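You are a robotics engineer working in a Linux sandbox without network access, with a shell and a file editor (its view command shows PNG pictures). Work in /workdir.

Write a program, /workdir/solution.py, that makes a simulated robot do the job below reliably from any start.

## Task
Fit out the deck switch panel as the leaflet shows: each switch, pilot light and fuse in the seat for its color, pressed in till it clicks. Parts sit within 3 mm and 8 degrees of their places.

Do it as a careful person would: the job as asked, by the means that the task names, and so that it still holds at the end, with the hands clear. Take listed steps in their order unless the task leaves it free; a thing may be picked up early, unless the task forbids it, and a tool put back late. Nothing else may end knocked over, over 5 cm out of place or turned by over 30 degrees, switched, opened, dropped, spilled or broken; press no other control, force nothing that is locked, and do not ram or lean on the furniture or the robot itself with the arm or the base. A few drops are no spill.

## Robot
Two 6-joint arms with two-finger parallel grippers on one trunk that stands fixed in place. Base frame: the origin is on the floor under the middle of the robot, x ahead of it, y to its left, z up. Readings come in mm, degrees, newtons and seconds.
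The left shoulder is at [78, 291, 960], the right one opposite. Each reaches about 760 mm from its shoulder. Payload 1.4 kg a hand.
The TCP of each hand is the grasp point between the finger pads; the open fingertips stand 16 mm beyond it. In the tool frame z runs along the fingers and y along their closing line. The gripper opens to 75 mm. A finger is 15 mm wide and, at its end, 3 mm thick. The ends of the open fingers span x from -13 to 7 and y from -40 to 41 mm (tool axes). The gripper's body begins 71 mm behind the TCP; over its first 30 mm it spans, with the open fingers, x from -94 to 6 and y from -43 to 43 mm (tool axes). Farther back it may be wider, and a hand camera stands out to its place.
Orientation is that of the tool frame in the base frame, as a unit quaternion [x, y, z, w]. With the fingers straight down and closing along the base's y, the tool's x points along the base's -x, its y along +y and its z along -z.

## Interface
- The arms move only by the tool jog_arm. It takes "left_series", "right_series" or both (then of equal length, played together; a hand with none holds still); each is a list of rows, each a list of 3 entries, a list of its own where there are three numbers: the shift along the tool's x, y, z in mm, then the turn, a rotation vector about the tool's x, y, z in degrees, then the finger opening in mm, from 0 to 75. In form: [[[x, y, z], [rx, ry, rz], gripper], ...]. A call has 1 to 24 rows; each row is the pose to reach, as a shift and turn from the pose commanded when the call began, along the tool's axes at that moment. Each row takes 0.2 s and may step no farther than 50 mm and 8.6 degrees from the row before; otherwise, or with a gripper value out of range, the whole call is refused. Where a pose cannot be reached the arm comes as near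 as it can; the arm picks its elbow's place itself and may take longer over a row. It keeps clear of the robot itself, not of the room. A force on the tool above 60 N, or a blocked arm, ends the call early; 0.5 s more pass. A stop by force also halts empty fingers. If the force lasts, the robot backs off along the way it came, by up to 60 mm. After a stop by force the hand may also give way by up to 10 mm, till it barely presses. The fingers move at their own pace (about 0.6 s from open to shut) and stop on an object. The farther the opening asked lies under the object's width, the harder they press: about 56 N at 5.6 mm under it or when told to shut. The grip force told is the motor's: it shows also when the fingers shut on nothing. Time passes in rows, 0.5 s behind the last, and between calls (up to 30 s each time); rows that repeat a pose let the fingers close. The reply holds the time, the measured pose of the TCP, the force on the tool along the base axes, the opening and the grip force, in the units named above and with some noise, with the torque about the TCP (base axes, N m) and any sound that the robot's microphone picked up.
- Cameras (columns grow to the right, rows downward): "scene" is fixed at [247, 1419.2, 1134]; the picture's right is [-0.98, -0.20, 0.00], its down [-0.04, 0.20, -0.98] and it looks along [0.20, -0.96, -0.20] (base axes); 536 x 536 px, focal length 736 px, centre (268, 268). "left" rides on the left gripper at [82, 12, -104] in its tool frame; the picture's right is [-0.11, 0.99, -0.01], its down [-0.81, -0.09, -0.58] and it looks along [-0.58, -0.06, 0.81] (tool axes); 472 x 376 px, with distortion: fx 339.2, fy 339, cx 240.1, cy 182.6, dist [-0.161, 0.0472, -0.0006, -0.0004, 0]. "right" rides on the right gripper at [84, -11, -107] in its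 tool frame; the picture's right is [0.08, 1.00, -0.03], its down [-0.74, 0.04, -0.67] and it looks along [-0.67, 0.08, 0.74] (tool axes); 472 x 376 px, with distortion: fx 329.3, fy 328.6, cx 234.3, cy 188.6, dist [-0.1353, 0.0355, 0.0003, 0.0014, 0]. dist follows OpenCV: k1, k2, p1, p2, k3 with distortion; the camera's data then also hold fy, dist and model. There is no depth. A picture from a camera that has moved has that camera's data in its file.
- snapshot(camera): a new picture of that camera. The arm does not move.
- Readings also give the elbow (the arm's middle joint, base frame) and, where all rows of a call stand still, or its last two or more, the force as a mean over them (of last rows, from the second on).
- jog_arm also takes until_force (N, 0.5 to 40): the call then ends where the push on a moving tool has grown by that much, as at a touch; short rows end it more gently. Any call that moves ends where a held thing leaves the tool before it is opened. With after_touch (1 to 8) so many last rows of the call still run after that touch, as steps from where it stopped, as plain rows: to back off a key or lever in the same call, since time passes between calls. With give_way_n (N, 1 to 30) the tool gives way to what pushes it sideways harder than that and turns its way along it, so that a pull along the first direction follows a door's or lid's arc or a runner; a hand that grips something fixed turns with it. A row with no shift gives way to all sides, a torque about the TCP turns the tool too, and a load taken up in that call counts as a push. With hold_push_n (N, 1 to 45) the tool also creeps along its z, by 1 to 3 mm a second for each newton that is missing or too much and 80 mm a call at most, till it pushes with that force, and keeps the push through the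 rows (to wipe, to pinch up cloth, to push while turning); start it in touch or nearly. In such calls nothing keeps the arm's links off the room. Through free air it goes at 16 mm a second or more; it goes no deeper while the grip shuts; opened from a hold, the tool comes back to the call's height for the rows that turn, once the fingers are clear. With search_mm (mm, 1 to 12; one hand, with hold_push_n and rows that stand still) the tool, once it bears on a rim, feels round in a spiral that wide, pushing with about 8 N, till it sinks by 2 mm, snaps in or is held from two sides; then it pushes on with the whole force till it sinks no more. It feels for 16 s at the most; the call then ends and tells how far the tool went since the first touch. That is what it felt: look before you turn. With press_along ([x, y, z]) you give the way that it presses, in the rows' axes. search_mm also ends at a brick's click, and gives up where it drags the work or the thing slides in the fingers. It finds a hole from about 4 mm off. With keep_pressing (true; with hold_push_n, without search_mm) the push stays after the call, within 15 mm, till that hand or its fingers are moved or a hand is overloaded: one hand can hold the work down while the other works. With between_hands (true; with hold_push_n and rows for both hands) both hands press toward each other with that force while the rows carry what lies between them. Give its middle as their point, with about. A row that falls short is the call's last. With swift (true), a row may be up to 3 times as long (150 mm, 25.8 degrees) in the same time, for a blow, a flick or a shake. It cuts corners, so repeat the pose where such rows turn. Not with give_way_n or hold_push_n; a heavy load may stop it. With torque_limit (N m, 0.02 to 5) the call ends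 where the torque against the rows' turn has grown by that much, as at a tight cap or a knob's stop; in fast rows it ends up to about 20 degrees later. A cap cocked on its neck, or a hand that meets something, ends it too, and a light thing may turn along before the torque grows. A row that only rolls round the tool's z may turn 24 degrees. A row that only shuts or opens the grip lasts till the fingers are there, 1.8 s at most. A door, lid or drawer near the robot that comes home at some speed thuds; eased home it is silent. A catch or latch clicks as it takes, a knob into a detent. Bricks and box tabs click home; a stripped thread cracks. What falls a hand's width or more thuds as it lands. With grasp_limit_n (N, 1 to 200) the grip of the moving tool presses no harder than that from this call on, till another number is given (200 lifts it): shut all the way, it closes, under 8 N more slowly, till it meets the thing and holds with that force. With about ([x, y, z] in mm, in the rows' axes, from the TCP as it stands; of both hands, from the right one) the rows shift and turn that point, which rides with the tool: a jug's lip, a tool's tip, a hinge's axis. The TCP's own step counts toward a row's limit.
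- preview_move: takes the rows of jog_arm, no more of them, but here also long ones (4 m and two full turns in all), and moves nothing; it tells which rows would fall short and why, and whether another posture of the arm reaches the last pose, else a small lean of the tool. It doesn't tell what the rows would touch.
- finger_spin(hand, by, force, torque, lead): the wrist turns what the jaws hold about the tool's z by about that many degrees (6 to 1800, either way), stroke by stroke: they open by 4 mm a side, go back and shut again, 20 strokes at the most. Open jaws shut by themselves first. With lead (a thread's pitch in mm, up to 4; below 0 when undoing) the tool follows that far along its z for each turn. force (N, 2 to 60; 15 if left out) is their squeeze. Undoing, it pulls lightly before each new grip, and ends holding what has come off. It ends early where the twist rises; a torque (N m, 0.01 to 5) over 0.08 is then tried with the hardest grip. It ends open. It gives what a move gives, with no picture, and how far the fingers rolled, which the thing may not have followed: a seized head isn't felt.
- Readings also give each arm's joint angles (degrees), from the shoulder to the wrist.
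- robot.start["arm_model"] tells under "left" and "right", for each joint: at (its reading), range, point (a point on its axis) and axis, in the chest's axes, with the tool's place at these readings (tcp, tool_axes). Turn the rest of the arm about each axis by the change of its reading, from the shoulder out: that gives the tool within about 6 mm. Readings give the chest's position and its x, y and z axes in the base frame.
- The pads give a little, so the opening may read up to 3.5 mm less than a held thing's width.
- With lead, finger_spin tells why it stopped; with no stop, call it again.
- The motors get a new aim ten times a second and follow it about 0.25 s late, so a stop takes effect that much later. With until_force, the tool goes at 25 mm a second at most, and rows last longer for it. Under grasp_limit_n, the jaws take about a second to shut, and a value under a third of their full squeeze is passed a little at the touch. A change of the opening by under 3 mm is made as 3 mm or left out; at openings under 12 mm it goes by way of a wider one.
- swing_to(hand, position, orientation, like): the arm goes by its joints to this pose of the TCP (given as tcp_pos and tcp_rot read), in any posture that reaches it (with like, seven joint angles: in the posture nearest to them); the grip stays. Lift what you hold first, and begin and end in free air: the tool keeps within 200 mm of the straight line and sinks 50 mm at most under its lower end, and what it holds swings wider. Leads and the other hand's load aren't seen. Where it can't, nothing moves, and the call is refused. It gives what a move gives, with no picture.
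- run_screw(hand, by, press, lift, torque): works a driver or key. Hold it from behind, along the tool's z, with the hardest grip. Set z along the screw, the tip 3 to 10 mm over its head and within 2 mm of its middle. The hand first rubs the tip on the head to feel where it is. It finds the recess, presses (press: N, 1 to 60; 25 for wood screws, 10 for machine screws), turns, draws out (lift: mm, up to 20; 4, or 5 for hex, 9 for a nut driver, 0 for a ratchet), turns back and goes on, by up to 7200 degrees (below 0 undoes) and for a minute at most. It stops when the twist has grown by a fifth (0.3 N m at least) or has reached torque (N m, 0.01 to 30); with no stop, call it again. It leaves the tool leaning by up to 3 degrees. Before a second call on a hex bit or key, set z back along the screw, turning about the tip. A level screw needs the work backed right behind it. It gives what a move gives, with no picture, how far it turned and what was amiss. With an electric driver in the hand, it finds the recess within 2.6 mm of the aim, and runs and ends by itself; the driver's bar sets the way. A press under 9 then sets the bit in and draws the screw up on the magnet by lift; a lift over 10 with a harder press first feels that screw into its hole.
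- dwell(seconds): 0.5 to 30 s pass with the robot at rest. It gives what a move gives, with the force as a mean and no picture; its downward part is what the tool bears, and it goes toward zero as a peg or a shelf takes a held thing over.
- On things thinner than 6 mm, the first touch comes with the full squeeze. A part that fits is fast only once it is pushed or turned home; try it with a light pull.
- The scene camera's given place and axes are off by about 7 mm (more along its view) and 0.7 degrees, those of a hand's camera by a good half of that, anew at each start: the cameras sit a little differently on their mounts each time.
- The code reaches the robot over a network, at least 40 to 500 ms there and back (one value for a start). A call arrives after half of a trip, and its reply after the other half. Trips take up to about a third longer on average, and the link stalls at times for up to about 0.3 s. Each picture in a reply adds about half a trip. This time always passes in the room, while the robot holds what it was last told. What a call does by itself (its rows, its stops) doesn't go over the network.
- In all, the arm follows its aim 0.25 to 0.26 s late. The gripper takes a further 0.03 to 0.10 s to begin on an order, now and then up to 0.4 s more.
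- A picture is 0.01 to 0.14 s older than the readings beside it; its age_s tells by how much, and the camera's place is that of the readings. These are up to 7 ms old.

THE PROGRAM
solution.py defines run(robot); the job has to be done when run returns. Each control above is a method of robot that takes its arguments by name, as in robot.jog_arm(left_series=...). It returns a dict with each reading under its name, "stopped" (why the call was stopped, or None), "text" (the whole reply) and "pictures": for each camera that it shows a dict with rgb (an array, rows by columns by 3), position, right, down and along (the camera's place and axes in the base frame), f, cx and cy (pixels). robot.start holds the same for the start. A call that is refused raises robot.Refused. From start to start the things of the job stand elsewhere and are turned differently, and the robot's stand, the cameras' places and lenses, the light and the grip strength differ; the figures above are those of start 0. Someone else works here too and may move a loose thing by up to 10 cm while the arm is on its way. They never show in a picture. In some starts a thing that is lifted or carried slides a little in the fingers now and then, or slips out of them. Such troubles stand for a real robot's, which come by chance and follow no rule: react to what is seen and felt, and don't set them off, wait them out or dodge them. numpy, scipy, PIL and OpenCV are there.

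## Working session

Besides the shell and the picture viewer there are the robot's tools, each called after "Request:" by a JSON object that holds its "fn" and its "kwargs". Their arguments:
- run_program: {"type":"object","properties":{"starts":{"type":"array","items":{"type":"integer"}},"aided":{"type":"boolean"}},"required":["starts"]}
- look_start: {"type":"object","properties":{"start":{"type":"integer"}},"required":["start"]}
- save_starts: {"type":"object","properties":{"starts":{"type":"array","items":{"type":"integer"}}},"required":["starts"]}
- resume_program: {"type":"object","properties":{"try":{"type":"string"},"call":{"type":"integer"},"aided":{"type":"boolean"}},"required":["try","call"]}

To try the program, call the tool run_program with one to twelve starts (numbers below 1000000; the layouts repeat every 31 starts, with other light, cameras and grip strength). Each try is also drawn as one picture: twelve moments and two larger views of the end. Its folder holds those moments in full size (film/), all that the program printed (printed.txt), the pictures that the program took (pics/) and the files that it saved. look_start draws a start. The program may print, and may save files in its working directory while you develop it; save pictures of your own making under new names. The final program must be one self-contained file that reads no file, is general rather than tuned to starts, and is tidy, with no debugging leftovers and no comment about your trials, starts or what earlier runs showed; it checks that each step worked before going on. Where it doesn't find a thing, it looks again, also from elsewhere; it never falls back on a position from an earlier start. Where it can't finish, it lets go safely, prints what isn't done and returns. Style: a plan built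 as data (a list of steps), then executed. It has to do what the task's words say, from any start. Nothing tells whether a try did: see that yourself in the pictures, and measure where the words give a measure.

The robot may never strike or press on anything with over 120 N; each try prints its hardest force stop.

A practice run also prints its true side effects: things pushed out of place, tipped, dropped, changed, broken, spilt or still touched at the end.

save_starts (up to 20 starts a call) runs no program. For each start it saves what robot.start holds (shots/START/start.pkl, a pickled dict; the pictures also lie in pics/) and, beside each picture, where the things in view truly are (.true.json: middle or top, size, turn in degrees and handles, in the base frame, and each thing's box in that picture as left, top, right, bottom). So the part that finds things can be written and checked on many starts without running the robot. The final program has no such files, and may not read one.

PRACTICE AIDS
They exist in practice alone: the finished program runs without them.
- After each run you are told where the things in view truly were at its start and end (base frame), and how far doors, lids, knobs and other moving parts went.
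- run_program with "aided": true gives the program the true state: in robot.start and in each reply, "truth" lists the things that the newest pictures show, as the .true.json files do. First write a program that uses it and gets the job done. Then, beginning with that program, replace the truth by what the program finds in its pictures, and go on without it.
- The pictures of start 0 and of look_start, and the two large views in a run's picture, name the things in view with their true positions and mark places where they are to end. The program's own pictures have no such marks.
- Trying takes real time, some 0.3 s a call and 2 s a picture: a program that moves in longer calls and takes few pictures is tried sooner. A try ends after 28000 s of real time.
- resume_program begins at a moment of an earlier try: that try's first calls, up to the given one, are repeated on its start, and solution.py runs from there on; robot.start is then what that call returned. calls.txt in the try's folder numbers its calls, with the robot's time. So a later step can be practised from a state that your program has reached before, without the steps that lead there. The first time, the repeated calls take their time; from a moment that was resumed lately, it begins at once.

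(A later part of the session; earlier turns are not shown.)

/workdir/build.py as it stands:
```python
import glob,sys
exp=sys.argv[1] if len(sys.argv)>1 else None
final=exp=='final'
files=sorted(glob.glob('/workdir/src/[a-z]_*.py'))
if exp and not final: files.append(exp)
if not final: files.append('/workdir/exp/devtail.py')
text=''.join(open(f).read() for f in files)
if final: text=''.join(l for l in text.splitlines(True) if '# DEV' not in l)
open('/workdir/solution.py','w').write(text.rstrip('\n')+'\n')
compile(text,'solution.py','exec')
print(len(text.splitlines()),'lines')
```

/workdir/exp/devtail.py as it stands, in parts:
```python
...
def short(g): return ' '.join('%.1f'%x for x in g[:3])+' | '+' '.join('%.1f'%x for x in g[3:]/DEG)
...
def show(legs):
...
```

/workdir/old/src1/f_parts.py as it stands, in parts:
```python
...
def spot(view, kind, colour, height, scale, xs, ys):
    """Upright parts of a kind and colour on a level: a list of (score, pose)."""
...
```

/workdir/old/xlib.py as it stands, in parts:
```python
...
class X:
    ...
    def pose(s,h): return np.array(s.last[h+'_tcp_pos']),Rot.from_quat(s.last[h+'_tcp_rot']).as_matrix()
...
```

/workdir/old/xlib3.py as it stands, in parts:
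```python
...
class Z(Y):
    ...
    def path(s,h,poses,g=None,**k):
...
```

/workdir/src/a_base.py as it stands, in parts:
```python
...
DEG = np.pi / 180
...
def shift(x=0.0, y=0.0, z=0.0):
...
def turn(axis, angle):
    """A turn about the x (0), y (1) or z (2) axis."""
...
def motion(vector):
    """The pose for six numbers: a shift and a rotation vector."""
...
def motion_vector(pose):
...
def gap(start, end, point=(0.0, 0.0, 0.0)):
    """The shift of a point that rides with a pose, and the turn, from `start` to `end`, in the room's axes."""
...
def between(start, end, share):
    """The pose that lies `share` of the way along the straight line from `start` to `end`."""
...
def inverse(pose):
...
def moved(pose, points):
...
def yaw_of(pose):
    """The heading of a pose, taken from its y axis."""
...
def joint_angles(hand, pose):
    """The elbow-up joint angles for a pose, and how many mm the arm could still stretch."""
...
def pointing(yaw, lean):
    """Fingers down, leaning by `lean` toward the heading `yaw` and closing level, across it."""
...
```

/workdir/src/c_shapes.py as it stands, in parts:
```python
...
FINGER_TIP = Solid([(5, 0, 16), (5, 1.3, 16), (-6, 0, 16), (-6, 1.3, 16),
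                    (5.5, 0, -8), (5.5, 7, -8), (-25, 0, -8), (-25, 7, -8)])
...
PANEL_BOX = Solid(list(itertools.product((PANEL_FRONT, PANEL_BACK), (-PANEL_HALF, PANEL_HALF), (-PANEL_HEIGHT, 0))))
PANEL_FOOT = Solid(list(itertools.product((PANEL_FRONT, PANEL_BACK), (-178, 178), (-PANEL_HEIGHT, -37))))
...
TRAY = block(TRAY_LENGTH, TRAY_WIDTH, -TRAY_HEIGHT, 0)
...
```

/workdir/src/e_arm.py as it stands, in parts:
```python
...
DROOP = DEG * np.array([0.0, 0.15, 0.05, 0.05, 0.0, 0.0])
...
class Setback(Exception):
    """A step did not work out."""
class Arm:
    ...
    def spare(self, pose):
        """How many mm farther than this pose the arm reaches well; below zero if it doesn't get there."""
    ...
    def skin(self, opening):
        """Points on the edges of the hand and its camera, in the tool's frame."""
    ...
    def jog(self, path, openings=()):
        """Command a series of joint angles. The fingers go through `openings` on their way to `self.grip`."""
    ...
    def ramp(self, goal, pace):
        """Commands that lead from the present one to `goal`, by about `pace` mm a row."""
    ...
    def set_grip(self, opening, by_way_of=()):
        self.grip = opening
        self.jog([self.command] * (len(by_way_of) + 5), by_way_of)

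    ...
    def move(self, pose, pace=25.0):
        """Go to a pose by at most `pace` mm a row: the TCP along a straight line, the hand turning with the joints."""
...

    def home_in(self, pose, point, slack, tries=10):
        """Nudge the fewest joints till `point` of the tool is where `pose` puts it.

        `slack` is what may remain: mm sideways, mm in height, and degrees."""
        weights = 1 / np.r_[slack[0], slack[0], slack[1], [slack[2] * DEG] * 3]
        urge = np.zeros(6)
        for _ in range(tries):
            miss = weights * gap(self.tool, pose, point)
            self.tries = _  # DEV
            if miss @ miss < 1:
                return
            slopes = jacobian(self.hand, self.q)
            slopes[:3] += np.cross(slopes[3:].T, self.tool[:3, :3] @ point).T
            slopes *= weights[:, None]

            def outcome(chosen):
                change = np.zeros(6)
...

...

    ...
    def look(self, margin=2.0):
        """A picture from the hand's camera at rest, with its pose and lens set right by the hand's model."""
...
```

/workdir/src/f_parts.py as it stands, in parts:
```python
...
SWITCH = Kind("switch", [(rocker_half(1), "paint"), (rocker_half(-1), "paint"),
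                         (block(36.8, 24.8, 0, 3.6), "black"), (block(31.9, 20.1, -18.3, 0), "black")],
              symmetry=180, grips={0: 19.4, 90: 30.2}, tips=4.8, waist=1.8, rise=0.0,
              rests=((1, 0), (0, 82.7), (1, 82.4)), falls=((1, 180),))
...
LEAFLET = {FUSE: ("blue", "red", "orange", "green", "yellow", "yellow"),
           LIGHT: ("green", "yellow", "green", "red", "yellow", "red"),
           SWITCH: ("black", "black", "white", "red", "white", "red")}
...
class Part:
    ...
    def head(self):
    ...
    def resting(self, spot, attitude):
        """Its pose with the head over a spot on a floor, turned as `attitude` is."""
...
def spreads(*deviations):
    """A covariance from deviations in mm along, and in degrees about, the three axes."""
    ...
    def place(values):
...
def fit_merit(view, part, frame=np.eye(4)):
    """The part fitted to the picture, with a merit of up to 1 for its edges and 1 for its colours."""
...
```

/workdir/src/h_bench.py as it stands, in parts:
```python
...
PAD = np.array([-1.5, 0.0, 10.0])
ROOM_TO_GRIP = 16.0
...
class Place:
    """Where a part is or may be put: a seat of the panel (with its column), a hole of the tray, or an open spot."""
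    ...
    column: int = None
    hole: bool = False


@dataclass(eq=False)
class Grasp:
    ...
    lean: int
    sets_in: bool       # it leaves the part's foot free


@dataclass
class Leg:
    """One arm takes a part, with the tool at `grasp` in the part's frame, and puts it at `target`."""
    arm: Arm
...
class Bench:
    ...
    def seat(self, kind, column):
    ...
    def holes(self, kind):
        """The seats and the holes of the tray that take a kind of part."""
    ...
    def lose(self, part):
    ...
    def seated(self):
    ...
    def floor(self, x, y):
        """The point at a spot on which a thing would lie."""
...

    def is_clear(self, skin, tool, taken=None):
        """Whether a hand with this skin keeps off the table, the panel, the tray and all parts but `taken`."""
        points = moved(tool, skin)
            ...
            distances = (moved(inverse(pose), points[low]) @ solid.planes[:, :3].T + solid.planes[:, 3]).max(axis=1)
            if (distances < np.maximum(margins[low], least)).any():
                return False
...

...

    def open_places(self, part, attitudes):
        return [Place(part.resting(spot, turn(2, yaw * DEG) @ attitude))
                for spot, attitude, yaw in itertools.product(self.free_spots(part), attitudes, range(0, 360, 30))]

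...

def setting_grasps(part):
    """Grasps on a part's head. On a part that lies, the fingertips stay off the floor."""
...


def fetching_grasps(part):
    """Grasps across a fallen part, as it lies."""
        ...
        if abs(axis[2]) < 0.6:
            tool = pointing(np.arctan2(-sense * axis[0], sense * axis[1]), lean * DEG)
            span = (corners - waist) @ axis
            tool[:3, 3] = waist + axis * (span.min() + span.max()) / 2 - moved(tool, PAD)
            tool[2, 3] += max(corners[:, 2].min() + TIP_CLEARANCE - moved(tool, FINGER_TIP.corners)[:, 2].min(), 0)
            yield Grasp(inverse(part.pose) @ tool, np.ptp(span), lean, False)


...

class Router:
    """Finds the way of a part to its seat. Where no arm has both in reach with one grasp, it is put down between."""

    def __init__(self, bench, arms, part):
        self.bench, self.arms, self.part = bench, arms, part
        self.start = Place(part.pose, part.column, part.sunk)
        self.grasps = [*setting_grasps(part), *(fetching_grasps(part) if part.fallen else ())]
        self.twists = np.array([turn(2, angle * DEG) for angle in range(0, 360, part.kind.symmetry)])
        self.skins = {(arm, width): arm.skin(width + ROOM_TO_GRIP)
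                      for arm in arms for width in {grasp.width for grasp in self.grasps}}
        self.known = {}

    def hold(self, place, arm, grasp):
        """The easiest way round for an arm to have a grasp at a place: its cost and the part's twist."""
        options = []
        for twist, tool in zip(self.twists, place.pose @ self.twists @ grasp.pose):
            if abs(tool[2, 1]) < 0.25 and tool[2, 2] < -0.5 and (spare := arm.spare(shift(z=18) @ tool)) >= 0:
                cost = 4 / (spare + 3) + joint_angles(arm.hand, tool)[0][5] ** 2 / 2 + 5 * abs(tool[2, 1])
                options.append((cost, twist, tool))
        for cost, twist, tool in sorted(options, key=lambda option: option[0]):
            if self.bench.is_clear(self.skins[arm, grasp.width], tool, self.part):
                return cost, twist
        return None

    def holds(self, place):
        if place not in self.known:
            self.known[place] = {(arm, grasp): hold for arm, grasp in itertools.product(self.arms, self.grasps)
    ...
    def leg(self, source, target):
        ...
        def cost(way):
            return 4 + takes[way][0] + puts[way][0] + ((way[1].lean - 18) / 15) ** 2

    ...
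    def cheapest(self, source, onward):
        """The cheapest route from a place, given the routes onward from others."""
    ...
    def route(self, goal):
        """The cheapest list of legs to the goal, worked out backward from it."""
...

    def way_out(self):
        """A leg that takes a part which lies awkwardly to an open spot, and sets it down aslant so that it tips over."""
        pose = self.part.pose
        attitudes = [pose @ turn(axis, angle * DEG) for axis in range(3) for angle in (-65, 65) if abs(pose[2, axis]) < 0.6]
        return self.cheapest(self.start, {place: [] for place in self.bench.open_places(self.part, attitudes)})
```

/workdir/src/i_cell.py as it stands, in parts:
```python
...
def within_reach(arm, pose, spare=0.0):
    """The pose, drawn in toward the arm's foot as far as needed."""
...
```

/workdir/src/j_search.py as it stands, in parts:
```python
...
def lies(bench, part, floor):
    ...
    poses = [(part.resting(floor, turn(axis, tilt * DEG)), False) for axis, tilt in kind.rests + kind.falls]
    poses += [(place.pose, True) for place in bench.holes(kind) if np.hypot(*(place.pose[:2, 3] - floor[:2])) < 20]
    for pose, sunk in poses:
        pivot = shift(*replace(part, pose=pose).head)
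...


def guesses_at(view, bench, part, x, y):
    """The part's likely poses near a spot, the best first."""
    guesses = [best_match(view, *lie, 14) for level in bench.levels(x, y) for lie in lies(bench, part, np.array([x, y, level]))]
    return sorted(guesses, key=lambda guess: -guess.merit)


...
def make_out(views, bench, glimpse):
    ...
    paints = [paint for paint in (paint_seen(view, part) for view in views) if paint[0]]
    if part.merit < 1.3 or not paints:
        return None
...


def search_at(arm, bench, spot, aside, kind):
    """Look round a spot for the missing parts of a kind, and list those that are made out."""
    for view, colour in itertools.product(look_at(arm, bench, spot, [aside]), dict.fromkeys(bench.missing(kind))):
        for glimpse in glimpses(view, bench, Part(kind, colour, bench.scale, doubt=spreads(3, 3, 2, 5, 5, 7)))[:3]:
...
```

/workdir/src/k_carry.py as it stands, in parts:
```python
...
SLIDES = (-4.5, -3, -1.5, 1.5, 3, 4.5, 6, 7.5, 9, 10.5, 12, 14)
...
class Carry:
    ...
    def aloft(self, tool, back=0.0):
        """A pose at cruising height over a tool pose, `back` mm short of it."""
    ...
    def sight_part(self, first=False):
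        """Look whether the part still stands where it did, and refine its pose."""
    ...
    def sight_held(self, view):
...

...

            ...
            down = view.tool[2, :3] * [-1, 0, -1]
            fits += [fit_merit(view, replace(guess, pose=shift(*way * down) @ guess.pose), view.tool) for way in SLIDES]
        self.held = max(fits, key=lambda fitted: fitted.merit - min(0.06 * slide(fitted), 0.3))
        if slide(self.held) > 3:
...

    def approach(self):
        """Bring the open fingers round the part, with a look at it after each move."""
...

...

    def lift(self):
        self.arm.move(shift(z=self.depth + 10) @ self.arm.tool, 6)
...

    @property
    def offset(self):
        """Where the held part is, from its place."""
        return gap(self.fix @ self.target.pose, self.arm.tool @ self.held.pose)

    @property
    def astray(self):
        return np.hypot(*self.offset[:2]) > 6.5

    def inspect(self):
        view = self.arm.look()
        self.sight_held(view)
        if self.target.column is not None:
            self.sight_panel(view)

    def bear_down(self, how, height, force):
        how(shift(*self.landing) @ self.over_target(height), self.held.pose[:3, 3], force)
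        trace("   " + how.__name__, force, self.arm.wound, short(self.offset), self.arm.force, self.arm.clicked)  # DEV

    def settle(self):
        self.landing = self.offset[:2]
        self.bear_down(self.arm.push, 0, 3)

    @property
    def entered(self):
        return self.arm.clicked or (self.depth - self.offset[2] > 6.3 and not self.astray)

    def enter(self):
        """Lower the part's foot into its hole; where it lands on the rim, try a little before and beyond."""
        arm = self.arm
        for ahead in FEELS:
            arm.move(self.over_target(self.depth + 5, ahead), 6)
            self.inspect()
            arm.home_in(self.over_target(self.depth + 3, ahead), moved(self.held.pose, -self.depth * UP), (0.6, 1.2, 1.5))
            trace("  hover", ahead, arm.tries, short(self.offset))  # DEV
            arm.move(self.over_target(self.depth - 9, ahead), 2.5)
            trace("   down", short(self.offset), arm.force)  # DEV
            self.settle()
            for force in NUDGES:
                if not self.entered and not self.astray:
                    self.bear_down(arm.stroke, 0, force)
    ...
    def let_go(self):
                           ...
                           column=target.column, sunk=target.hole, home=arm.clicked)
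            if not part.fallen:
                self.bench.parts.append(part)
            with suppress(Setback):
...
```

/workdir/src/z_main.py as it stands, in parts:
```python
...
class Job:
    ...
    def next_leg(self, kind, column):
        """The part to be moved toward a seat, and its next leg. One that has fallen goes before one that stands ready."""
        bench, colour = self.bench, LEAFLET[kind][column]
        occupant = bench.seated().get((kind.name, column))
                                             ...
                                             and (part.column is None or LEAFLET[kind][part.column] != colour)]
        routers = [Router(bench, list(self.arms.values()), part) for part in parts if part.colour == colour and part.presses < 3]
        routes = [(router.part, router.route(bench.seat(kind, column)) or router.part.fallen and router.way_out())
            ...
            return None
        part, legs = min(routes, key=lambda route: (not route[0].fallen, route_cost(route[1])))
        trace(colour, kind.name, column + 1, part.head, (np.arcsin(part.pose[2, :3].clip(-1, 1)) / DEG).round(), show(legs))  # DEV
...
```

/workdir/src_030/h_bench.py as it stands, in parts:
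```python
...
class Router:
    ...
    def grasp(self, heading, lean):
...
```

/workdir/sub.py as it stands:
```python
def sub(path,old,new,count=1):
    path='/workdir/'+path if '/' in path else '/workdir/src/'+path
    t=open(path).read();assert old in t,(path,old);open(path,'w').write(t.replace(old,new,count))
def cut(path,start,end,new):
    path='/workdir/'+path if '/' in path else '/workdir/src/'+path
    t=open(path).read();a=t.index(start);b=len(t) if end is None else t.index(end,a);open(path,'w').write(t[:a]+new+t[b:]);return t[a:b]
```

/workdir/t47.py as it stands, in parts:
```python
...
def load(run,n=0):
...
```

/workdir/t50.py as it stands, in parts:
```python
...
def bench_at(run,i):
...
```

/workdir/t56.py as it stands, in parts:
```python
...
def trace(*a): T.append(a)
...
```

View /workdir/v/a.png

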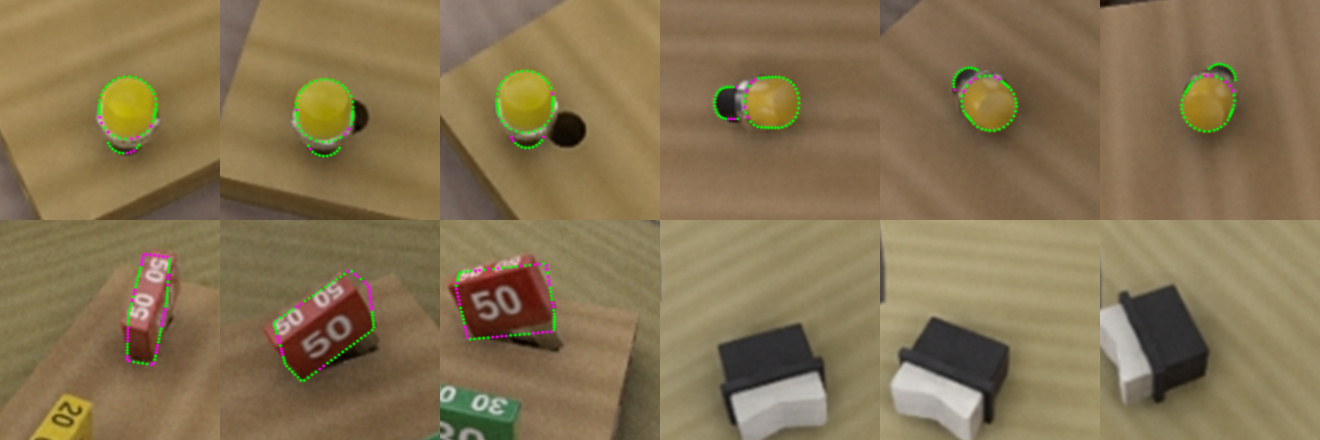

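```bash
cd /workdir && cat > /tmp/e4.py <<'E'
import sys;sys.path.insert(0,'/workdir')
from sub import *
sub('j_search.py','''    poses += [(place.pose, True) for place in bench.holes(kind) if np.hypot(*(place.pose[:2, 3] - floor[:2])) < 20]
''','''    poses += [(hole.pose @ cocked, True) for hole in bench.holes(kind) if np.hypot(*(hole.pose[:2, 3] - floor[:2])) < 25
              for cocked in (np.eye(4), shift(z=6) @ turn(0, 25 * DEG))]
''')
sub('j_search.py','*lie, 14)','*lie, 24)')
cut('j_search.py','    if part.merit < 1.3 or not paints','\n\ndef search_at','''    if part.merit < 1.3:
        return None
    colour = Counter(name for name, _ in paints).most_common(1)[0][0] if paints else part.colour
    hues = [hue for name, hue in paints if name == colour and hue is not None]
    return replace(part, colour=colour, hue=np.median(hues) if hues else None)
''')
sub('h_bench.py','''def setting_grasps(''','''def levelled(tool):
    """The tool turned about its pads till it closes level. In closing, the fingers turn a part into line with them."""
    return shift(*moved(tool, PAD)) @ pointing(yaw_of(tool), np.arctan2(-tool[2, 0], -tool[2, 2])) @ shift(*-PAD)


def setting_grasps(''')
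sub('h_bench.py','''            tool = pointing(np.arctan2(-sense * axis[0], sense * axis[1]), lean * DEG)
''','''            x, y, z = sense * axis
            tool = turn(2, np.arctan2(-x, y)) @ turn(0, np.arcsin(z)) @ pointing(0, lean * DEG)
''')
sub('h_bench.py','''TIP_CLEARANCE - moved(tool, FINGER_TIP.corners)[:, 2].min(), 0)
            yield Grasp(inverse(part.pose) @ tool, np.ptp(span), lean, False)''','''TIP_CLEARANCE - moved(levelled(tool), FINGER_TIP.corners)[:, 2].min(), 0)
            yield Grasp(inverse(part.pose) @ tool, np.ptp(span), lean, False)''')
sub('h_bench.py','''    sets_in: bool       # it leaves the part's foot free
''','''    sets_in: bool       # it leaves the part's foot free

    @property
    def cost(self):
        return ((self.lean - 18) / 15) ** 2 + 2 * abs(self.pose[2, 1])
''')
sub('h_bench.py','((way[1].lean - 18) / 15) ** 2','way[1].cost')
cut('h_bench.py','''        options = []
        for twist''','''        return None

    def holds(''','''        options = []
        for twist, tool in zip(self.twists, place.pose @ self.twists @ grasp.pose):
            roll = abs(tool[2, 1])
            if roll < (0.55 if place is self.start else 0.15) and tool[2, 2] < -0.5:
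                tool = levelled(tool)
                if (spare := arm.spare(shift(z=18) @ tool)) >= 0:
                    options.append((12 / (spare + 6) + joint_angles(arm.hand, tool)[0][5] ** 2 / 2 + 5 * roll, twist, tool))
        leeway = 0 if place is self.start or place.hole else 10
        for cost, twist, tool in sorted(options, key=lambda option: option[0]):
            if self.bench.is_clear(self.skins[arm, grasp.width], tool, self.part, leeway):
                return cost, twist
''')
sub('h_bench.py','taken=None):\n        """Whether a hand','taken=None, leeway=0.0):\n        """Whether a hand')
sub('h_bench.py','np.maximum(margins[low], least)).any()','np.maximum(margins[low], least) + leeway).any()')
sub('h_bench.py','''    hole: bool = False
''','''    hole: bool = False
    steady: bool = True     # the part stays as it is put there
''')
sub('h_bench.py','''    def open_places(self, part, attitudes):
        return [Place(part.resting(spot, turn(2, yaw * DEG) @ attitude))''','''    def open_places(self, part, attitudes, steady=True):
        return [Place(part.resting(spot, turn(2, yaw * DEG) @ attitude), steady=steady)''')
sub('h_bench.py','open_places(self.part, attitudes)','open_places(self.part, attitudes, False)')
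sub('k_carry.py','if not part.fallen:\n                self.bench.parts.append','if target.steady:\n                self.bench.parts.append')
cut('k_carry.py','    def approach(self):','    def lift(self):','''    @property
    def at_part(self):
        return levelled(self.part.pose @ self.leg.grasp)

    def approach(self):
        """Bring the open fingers round the part, with a look at it after each move."""
        arm = self.arm
        arm.grip = min(self.leg.width + 34, 75)
        arm.move(self.aloft(self.at_part, 50), 35)
        lookout = within_reach(arm, shift(*turn(2, yaw_of(self.at_part))[:2, 0] * -35, 60) @ self.at_part)
        arm.move(lookout if self.bench.is_clear(arm.skin(arm.grip), lookout, leeway=8) else self.aloft(lookout))
        self.sight_part(first=True)
        arm.grip = self.leg.width + ROOM_TO_GRIP
        for height, pace in ((26, 15), (1, 6)):
            arm.move(shift(z=height) @ self.at_part, pace)
            self.sight_part()
        arm.home_in(self.at_part, PAD, (0.9, 0.8, 1.5))
        self.sight_part()
        trace("  at part", arm.tries, short(gap(self.at_part, arm.tool, PAD)))  # DEV

    def in_hand(self, tool):
        """The part in the tool's frame, if the fingers met it at this pose. They square it up, except in their plane."""
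        free = np.array([1, 0, 1, 0, 1, 0])
        into_tool = np.kron(np.eye(2), tool[:3, :3].T) * free[:, None]
        return replace(self.part, pose=motion(free * motion_vector(inverse(tool) @ self.at_part)) @ inverse(self.leg.grasp),
                       doubt=into_tool @ self.part.doubt @ into_tool.T + spreads(0.3, 0.5, 0.3, 0.5, 1, 0.5))

    def take(self):
        """Shut the fingers gently, and see how they hold the part."""
        arm, before, width = self.arm, self.arm.tool, self.leg.width
        self.bench.lose(self.part)
        arm.set_grip(0.0, by_way_of=np.arange(width + 9, max(width - 7, 0), -3.2))
        trace("  shut", short(gap(before, arm.tool, PAD)), arm.opening)  # DEV
        view = arm.look()
        guess = max(map(self.in_hand, (before, arm.tool)), key=lambda guess: fit_merit(view, guess, view.tool).merit)
        self.held = replace(guess, sunk=False, column=None)
        if not self.holds():
            raise Setback("the fingers missed the part")

''')
sub('e_arm.py','''        self.grip = opening
        self.jog([self.command] * (len(by_way_of) + 5), by_way_of)''','''        """Move the fingers, with the joints eased so that none of them creeps on meanwhile."""
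        self.grip, eased = opening, self.q - DROOP
        self.jog(self.ramp(eased, 30) + [eased] * (len(by_way_of) + 4), by_way_of)''')
sub('e_arm.py','''slack, tries=10):''','''slack):''')
sub('e_arm.py','''mm in height, and degrees."""''','''mm in height, and degrees. It grows if the joints keep overshooting."""''')
sub('e_arm.py','''        for _ in range(tries):
            miss = weights * gap(self.tool, pose, point)
            self.tries = _  # DEV
            if miss @ miss < 1:''','''        for tries in range(20):
            miss = weights * gap(self.tool, pose, point)
            self.tries = tries  # DEV
            if np.linalg.norm(miss) < 1.12 ** max(tries - 3, 0):''')
E
python /tmp/e4.py; cat > t58.py <<'E'
exec(open('/workdir/t56.py').read().split("\nif __name__")[0])
exec('def show'+open('exp/devtail.py').read().split('def show')[1].split('def checkpoint')[0])
def plan(b,arms,p,col=None):
    t=time.time();r=Router(b,arms,p);col=[c for c,x in enumerate(LEAFLET[p.kind]) if x==p.colour and (p.kind.name,c) not in b.seated()][0] if col is None else col
    legs=r.route(b.seat(p.kind,col));w=None if legs or not p.fallen else r.way_out()
    return f"{p.kind.name} {p.colour} {col+1} {p.head.round()} {(np.arcsin(p.pose[2,:3].clip(-1,1))/DEG).round()} holds {len(r.holds(r.start))} {time.time()-t:.0f}s {show(legs)}"+('' if legs else ' OUT '+show(w))
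if __name__=='__main__':
  for run,i in (('031_start9',1441),('031_start1',667),('031_start4',1267),('031_start4',1400)):
    b,st,arms=bench_at(run,i)
    for p in b.parts:
        if p.fallen or (p.kind is SWITCH and p.head[0]>660 and i==1441): print(run,i,plan(b,arms,p))
E
python t58.py
```

```text
031_start9 1441 switch black 2 [669. 309. 752.] [-0. -0. 90.] holds 0 8s NONE OUT NONE
031_start9 1441 fuse yellow 6 [352. 109. 731.] [-88.   2.  -2.] holds 1 5s l w29 lean56 seat6 c11
031_start1 667 fuse blue 1 [ 325. -395.  747.] [-88.  -1.   2.] holds 0 11s NONE OUT NONE
031_start1 667 fuse green 4 [333.  97. 748.] [-89.   1.   0.] holds 2 5s l w27 lean54 seat4 c10
031_start4 1400 light yellow 2 [ 489. -217.  771.] [-53.   1.  37.] holds 11 2s r w18 lean49 (403,189) tilt90 > l w16 lean54 seat2 c15
```

```bash
cd /workdir && cat > t59.py <<'E'
exec(open('/workdir/t58.py').read().split("\nif __name__")[0])
def why(b,skin,tool,taken):
    pts=moved(tool,skin);m=np.clip(0.04*np.linalg.norm(skin-PAD,axis=1)-1,0,4);o=[]
    d=pts[:,2]-b.table-m
    if d.min()<0:o.append('table%.0f'%d.min())
    for n,s,p,l in [('box',PANEL_BOX,b.panel,0),('foot',PANEL_FOOT,b.panel,0),('tray',TRAY,b.tray,0)]+[(q.kind.name,q.kind.hull,q.body,1.5) for q in b.parts if q is not taken]:
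        d=(moved(inverse(p),pts)@s.planes[:,:3].T+s.planes[:,3]).max(axis=1)-np.maximum(m,l)
        if d.min()<0:o.append('%s%.0f@%s'%(n,d.min(),skin[d.argmin()].astype(int)))
    return ' '.join(o)
def report(b,arms,p,every=1):
    r=Router(b,arms,p);n=0
    for a in arms:
        for g in r.grasps:
            for tool in p.pose@r.twists@g.pose:
                if abs(tool[2,1])<.55 and tool[2,2]<-.5 and a.spare(shift(z=18)@levelled(tool))>=0:
                    n+=1
                    if n%every==0: print(a.hand,'w%.0f'%g.width,g.lean,g.sets_in,'yaw%.0f'%(yaw_of(tool)/DEG),'sp%.0f'%a.spare(shift(z=18)@levelled(tool)),why(b,r.skins[a,g.width],levelled(tool),p))
if __name__=='__main__':
  b,st,arms=bench_at('031_start9',1441);report(b,arms,[p for p in b.parts if p.head[0]>660][0],3)
  b,st,arms=bench_at('031_start1',667);report(b,arms,[p for p in b.parts if p.colour=='blue'][0],8)
E
python t59.py
```

```text
left w19 42 True yaw33 sp17 box-6@[ 99  -2 -97] light-5@[  93   -3 -102] switch-12@[ 115   12 -123]
left w19 48 True yaw33 sp36 box-21@[ 99  -2 -97] light-7@[  81   -4 -110] switch-10@[ 115   12 -123]
left w19 54 True yaw33 sp54 box-26@[ 108   26 -128] light-6@[  75   -5 -114] switch-15@[  90    9 -140]
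right w27 42 True yaw69 sp168 table-19 tray-12@[-64 -47 -58] light-1@[-66 -64 -56]
right w27 -36 False yaw69 sp192 table-1 tray-13@[-88 -64 -56] light-9@[-81 -64 -56]
right w27 12 False yaw69 sp241 table-1
right w27 -18 False yaw-111 sp224 table-1
right w27 30 False yaw-111 sp229 table-1
right w32 0 False yaw-21 sp200 table-1
```

```bash
cd /workdir && cat > /tmp/e5.py <<'E'
import sys;sys.path.insert(0,'/workdir')
from sub import *
cut('h_bench.py','class Router:','        self.skins =','''class Router:
    """Finds the way of a part to its seat. Where no arm has both in reach with one grasp, it is put down between.

    A rough router also allows grasps that meet the part askew."""

    def __init__(self, bench, arms, part, rough=False):
        self.bench, self.arms, self.part = bench, arms, part
        under_floor = bench.floor(*part.head[:2])[2] - moved(part.body, part.kind.hull.corners)[:, 2].min()
        self.start = Place(shift(z=np.clip(under_floor, 0, 3) * part.fallen) @ part.pose)
        self.grasps = [*setting_grasps(part), *(fetching_grasps(part) if part.fallen else ())]
        self.most_roll = 0.55 if rough else 0.18
        skews = (-20, 0, 20) if rough and not part.fallen else (0,)
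        self.twists = np.array([turn(2, (angle + skew) * DEG) for angle in range(0, 360, part.kind.symmetry) for skew in skews])
''')
sub('h_bench.py','(0.55 if place is self.start else 0.15)','self.most_roll')
cut('h_bench.py','    def way_out(',None,'''    def way_out(self):
        """A leg that takes an awkward part to an open spot. One that has fallen is set down aslant, to tip over."""
        pose = self.part.pose
        tipped = [pose @ turn(axis, angle * DEG) for axis in range(3) for angle in (-65, 65) if abs(pose[2, axis]) < 0.6]
        places = self.bench.open_places(self.part, tipped if self.part.fallen else [pose], steady=False)
        return self.cheapest(self.start, dict.fromkeys(places, ()))


''')
cut('z_main.py','        routers = [','        part, legs = min(','''        parts = [part for part in parts if part.colour == colour and part.presses < 3]
        routes = [(part, legs) for part in parts if (legs := Router(bench, arms, part).route(bench.seat(kind, column)))]
        routes = routes or [(part, legs) for part in parts if (legs := Router(bench, arms, part, rough=True).way_out())]
        if not routes:
            trace("!! NO ROUTE", colour, kind.name, column + 1, [p.head for p in parts])  # DEV
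            return None
''')
sub('z_main.py','bench, colour = self.bench, LEAFLET[kind][column]','bench, arms, colour = self.bench, list(self.arms.values()), LEAFLET[kind][column]')
sub('k_carry.py','''            fits += [fit_merit(view, replace(guess, pose=shift(*way * down) @ guess.pose), view.tool) for way in SLIDES]
''','''            slid = [fit_merit(view, replace(guess, pose=shift(*way * down) @ guess.pose), view.tool) for way in SLIDES]
            fits += [fitted for fitted in slid if fitted.merit > 1.15]
''')
E
python /tmp/e5.py; sed -i 's/w=None if legs or not p.fallen else r.way_out()/w=None if legs else Router(b,arms,p,True).way_out()/' t58.py; python t58.py; python - <<'E'
import json,glob
for s in (5,36,67,98):
    T={}
    for f in glob.glob(f'/workdir/shots/{s}/pics/*.true.json'):
        d=json.load(open(f));d=d if isinstance(d,list) else d.get('things',d)
        for t in d:
            if 'rocker' in t['name'] or 'panel' in t['name']: T[tuple(t['centre'])]=t['yaw']
    print(s,sorted(T.items()))
E
sed -n 1,25p t29.py | cut -c1-220
```

```text
031_start9 1441 switch black 2 [669. 309. 752.] [-0. -0. 90.] holds 0 20s NONE OUT l w19 lean36 (327,328) tilt0 c6
031_start9 1441 fuse yellow 6 [352. 109. 731.] [-88.   2.  -2.] holds 48 5s l w29 lean54 seat6 c11
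031_start1 667 fuse blue 1 [ 325. -395.  747.] [-88.  -1.   2.] holds 37 5s r w27 lean20 (329,-62) tilt90 > l w27 lean54 seat1 c16
031_start1 667 fuse green 4 [333.  97. 748.] [-89.   1.   0.] holds 48 5s l w27 lean54 seat4 c10
031_start4 1400 light yellow 2 [ 489. -217.  771.] [-53.   1.  37.] holds 10 2s r w18 lean49 (403,189) tilt90 > l w16 lean54 seat2 c15
5 [((335.0, 312.0, 760.0), 57.0), ((353.0, 151.0, 760.0), 80.0), ((497.0, 363.0, 760.0), -115.0), ((584.0, 391.0, 760.0), -68.0), ((596.0, 468.0, 760.0), -117.0)]
36 [((335.0, 312.0, 760.0), 57.0), ((353.0, 151.0, 760.0), 80.0), ((497.0, 363.0, 760.0), -115.0), ((584.0, 391.0, 760.0), -68.0), ((596.0, 468.0, 760.0), -117.0), ((606.0, 305.0, 760.0), -95.0)]
67 [((335.0, 312.0, 760.0), 57.0), ((353.0, 151.0, 760.0), 80.0), ((497.0, 363.0, 760.0), -115.0), ((584.0, 391.0, 760.0), -68.0), ((596.0, 468.0, 760.0), -117.0), ((606.0, 305.0, 760.0), -95.0)]
98 [((335.0, 312.0, 760.0), 57.0), ((353.0, 151.0, 760.0), 80.0), ((497.0, 363.0, 760.0), -115.0), ((584.0, 391.0, 760.0), -68.0), ((596.0, 468.0, 760.0), -117.0), ((606.0, 305.0, 760.0), -95.0)]
exec(open('dev.py').read());exec(open('exp/ins.py').read())
print(LAY[5])
def ml(h,kind,X,sc,turns):
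    for l in range(0,70,2):
        if any(in_reach(h,shift(z=20)@X@turn(2,t*DEG)@grasp(kind,l,sc),11) for t in turns): return l
    return 99
for s,L in LAY.items():
    sc=L['sc'];z=L['zt']+18.3*sc
    S=[(ml('left','switch',upright(p[0],p[1],z,(p[2]+90)*DEG),sc,(0,180)),ml('left','switch',upright(p[0],p[1],z,(p[2]+90)*DEG),sc,(90,270))) for p in L['S']]
    F=[ml('right','fuse',upright(p[0],p[1],z,(p[2]+90)*DEG if len(p)>2 else L['a']),sc,(0,180)) for p in L['F']]
    print(s,[x for x in S if x[0]>36],max(F))
```

```bash
cd /workdir && python build.py && rm -rf src_032 && cp -r src src_032 && df -h /workdir | tail -1 && du -sh runs
```

```text
1993 lines
/dev/vda        252G  5.3G   76G   7% /
3.6G	runs
```

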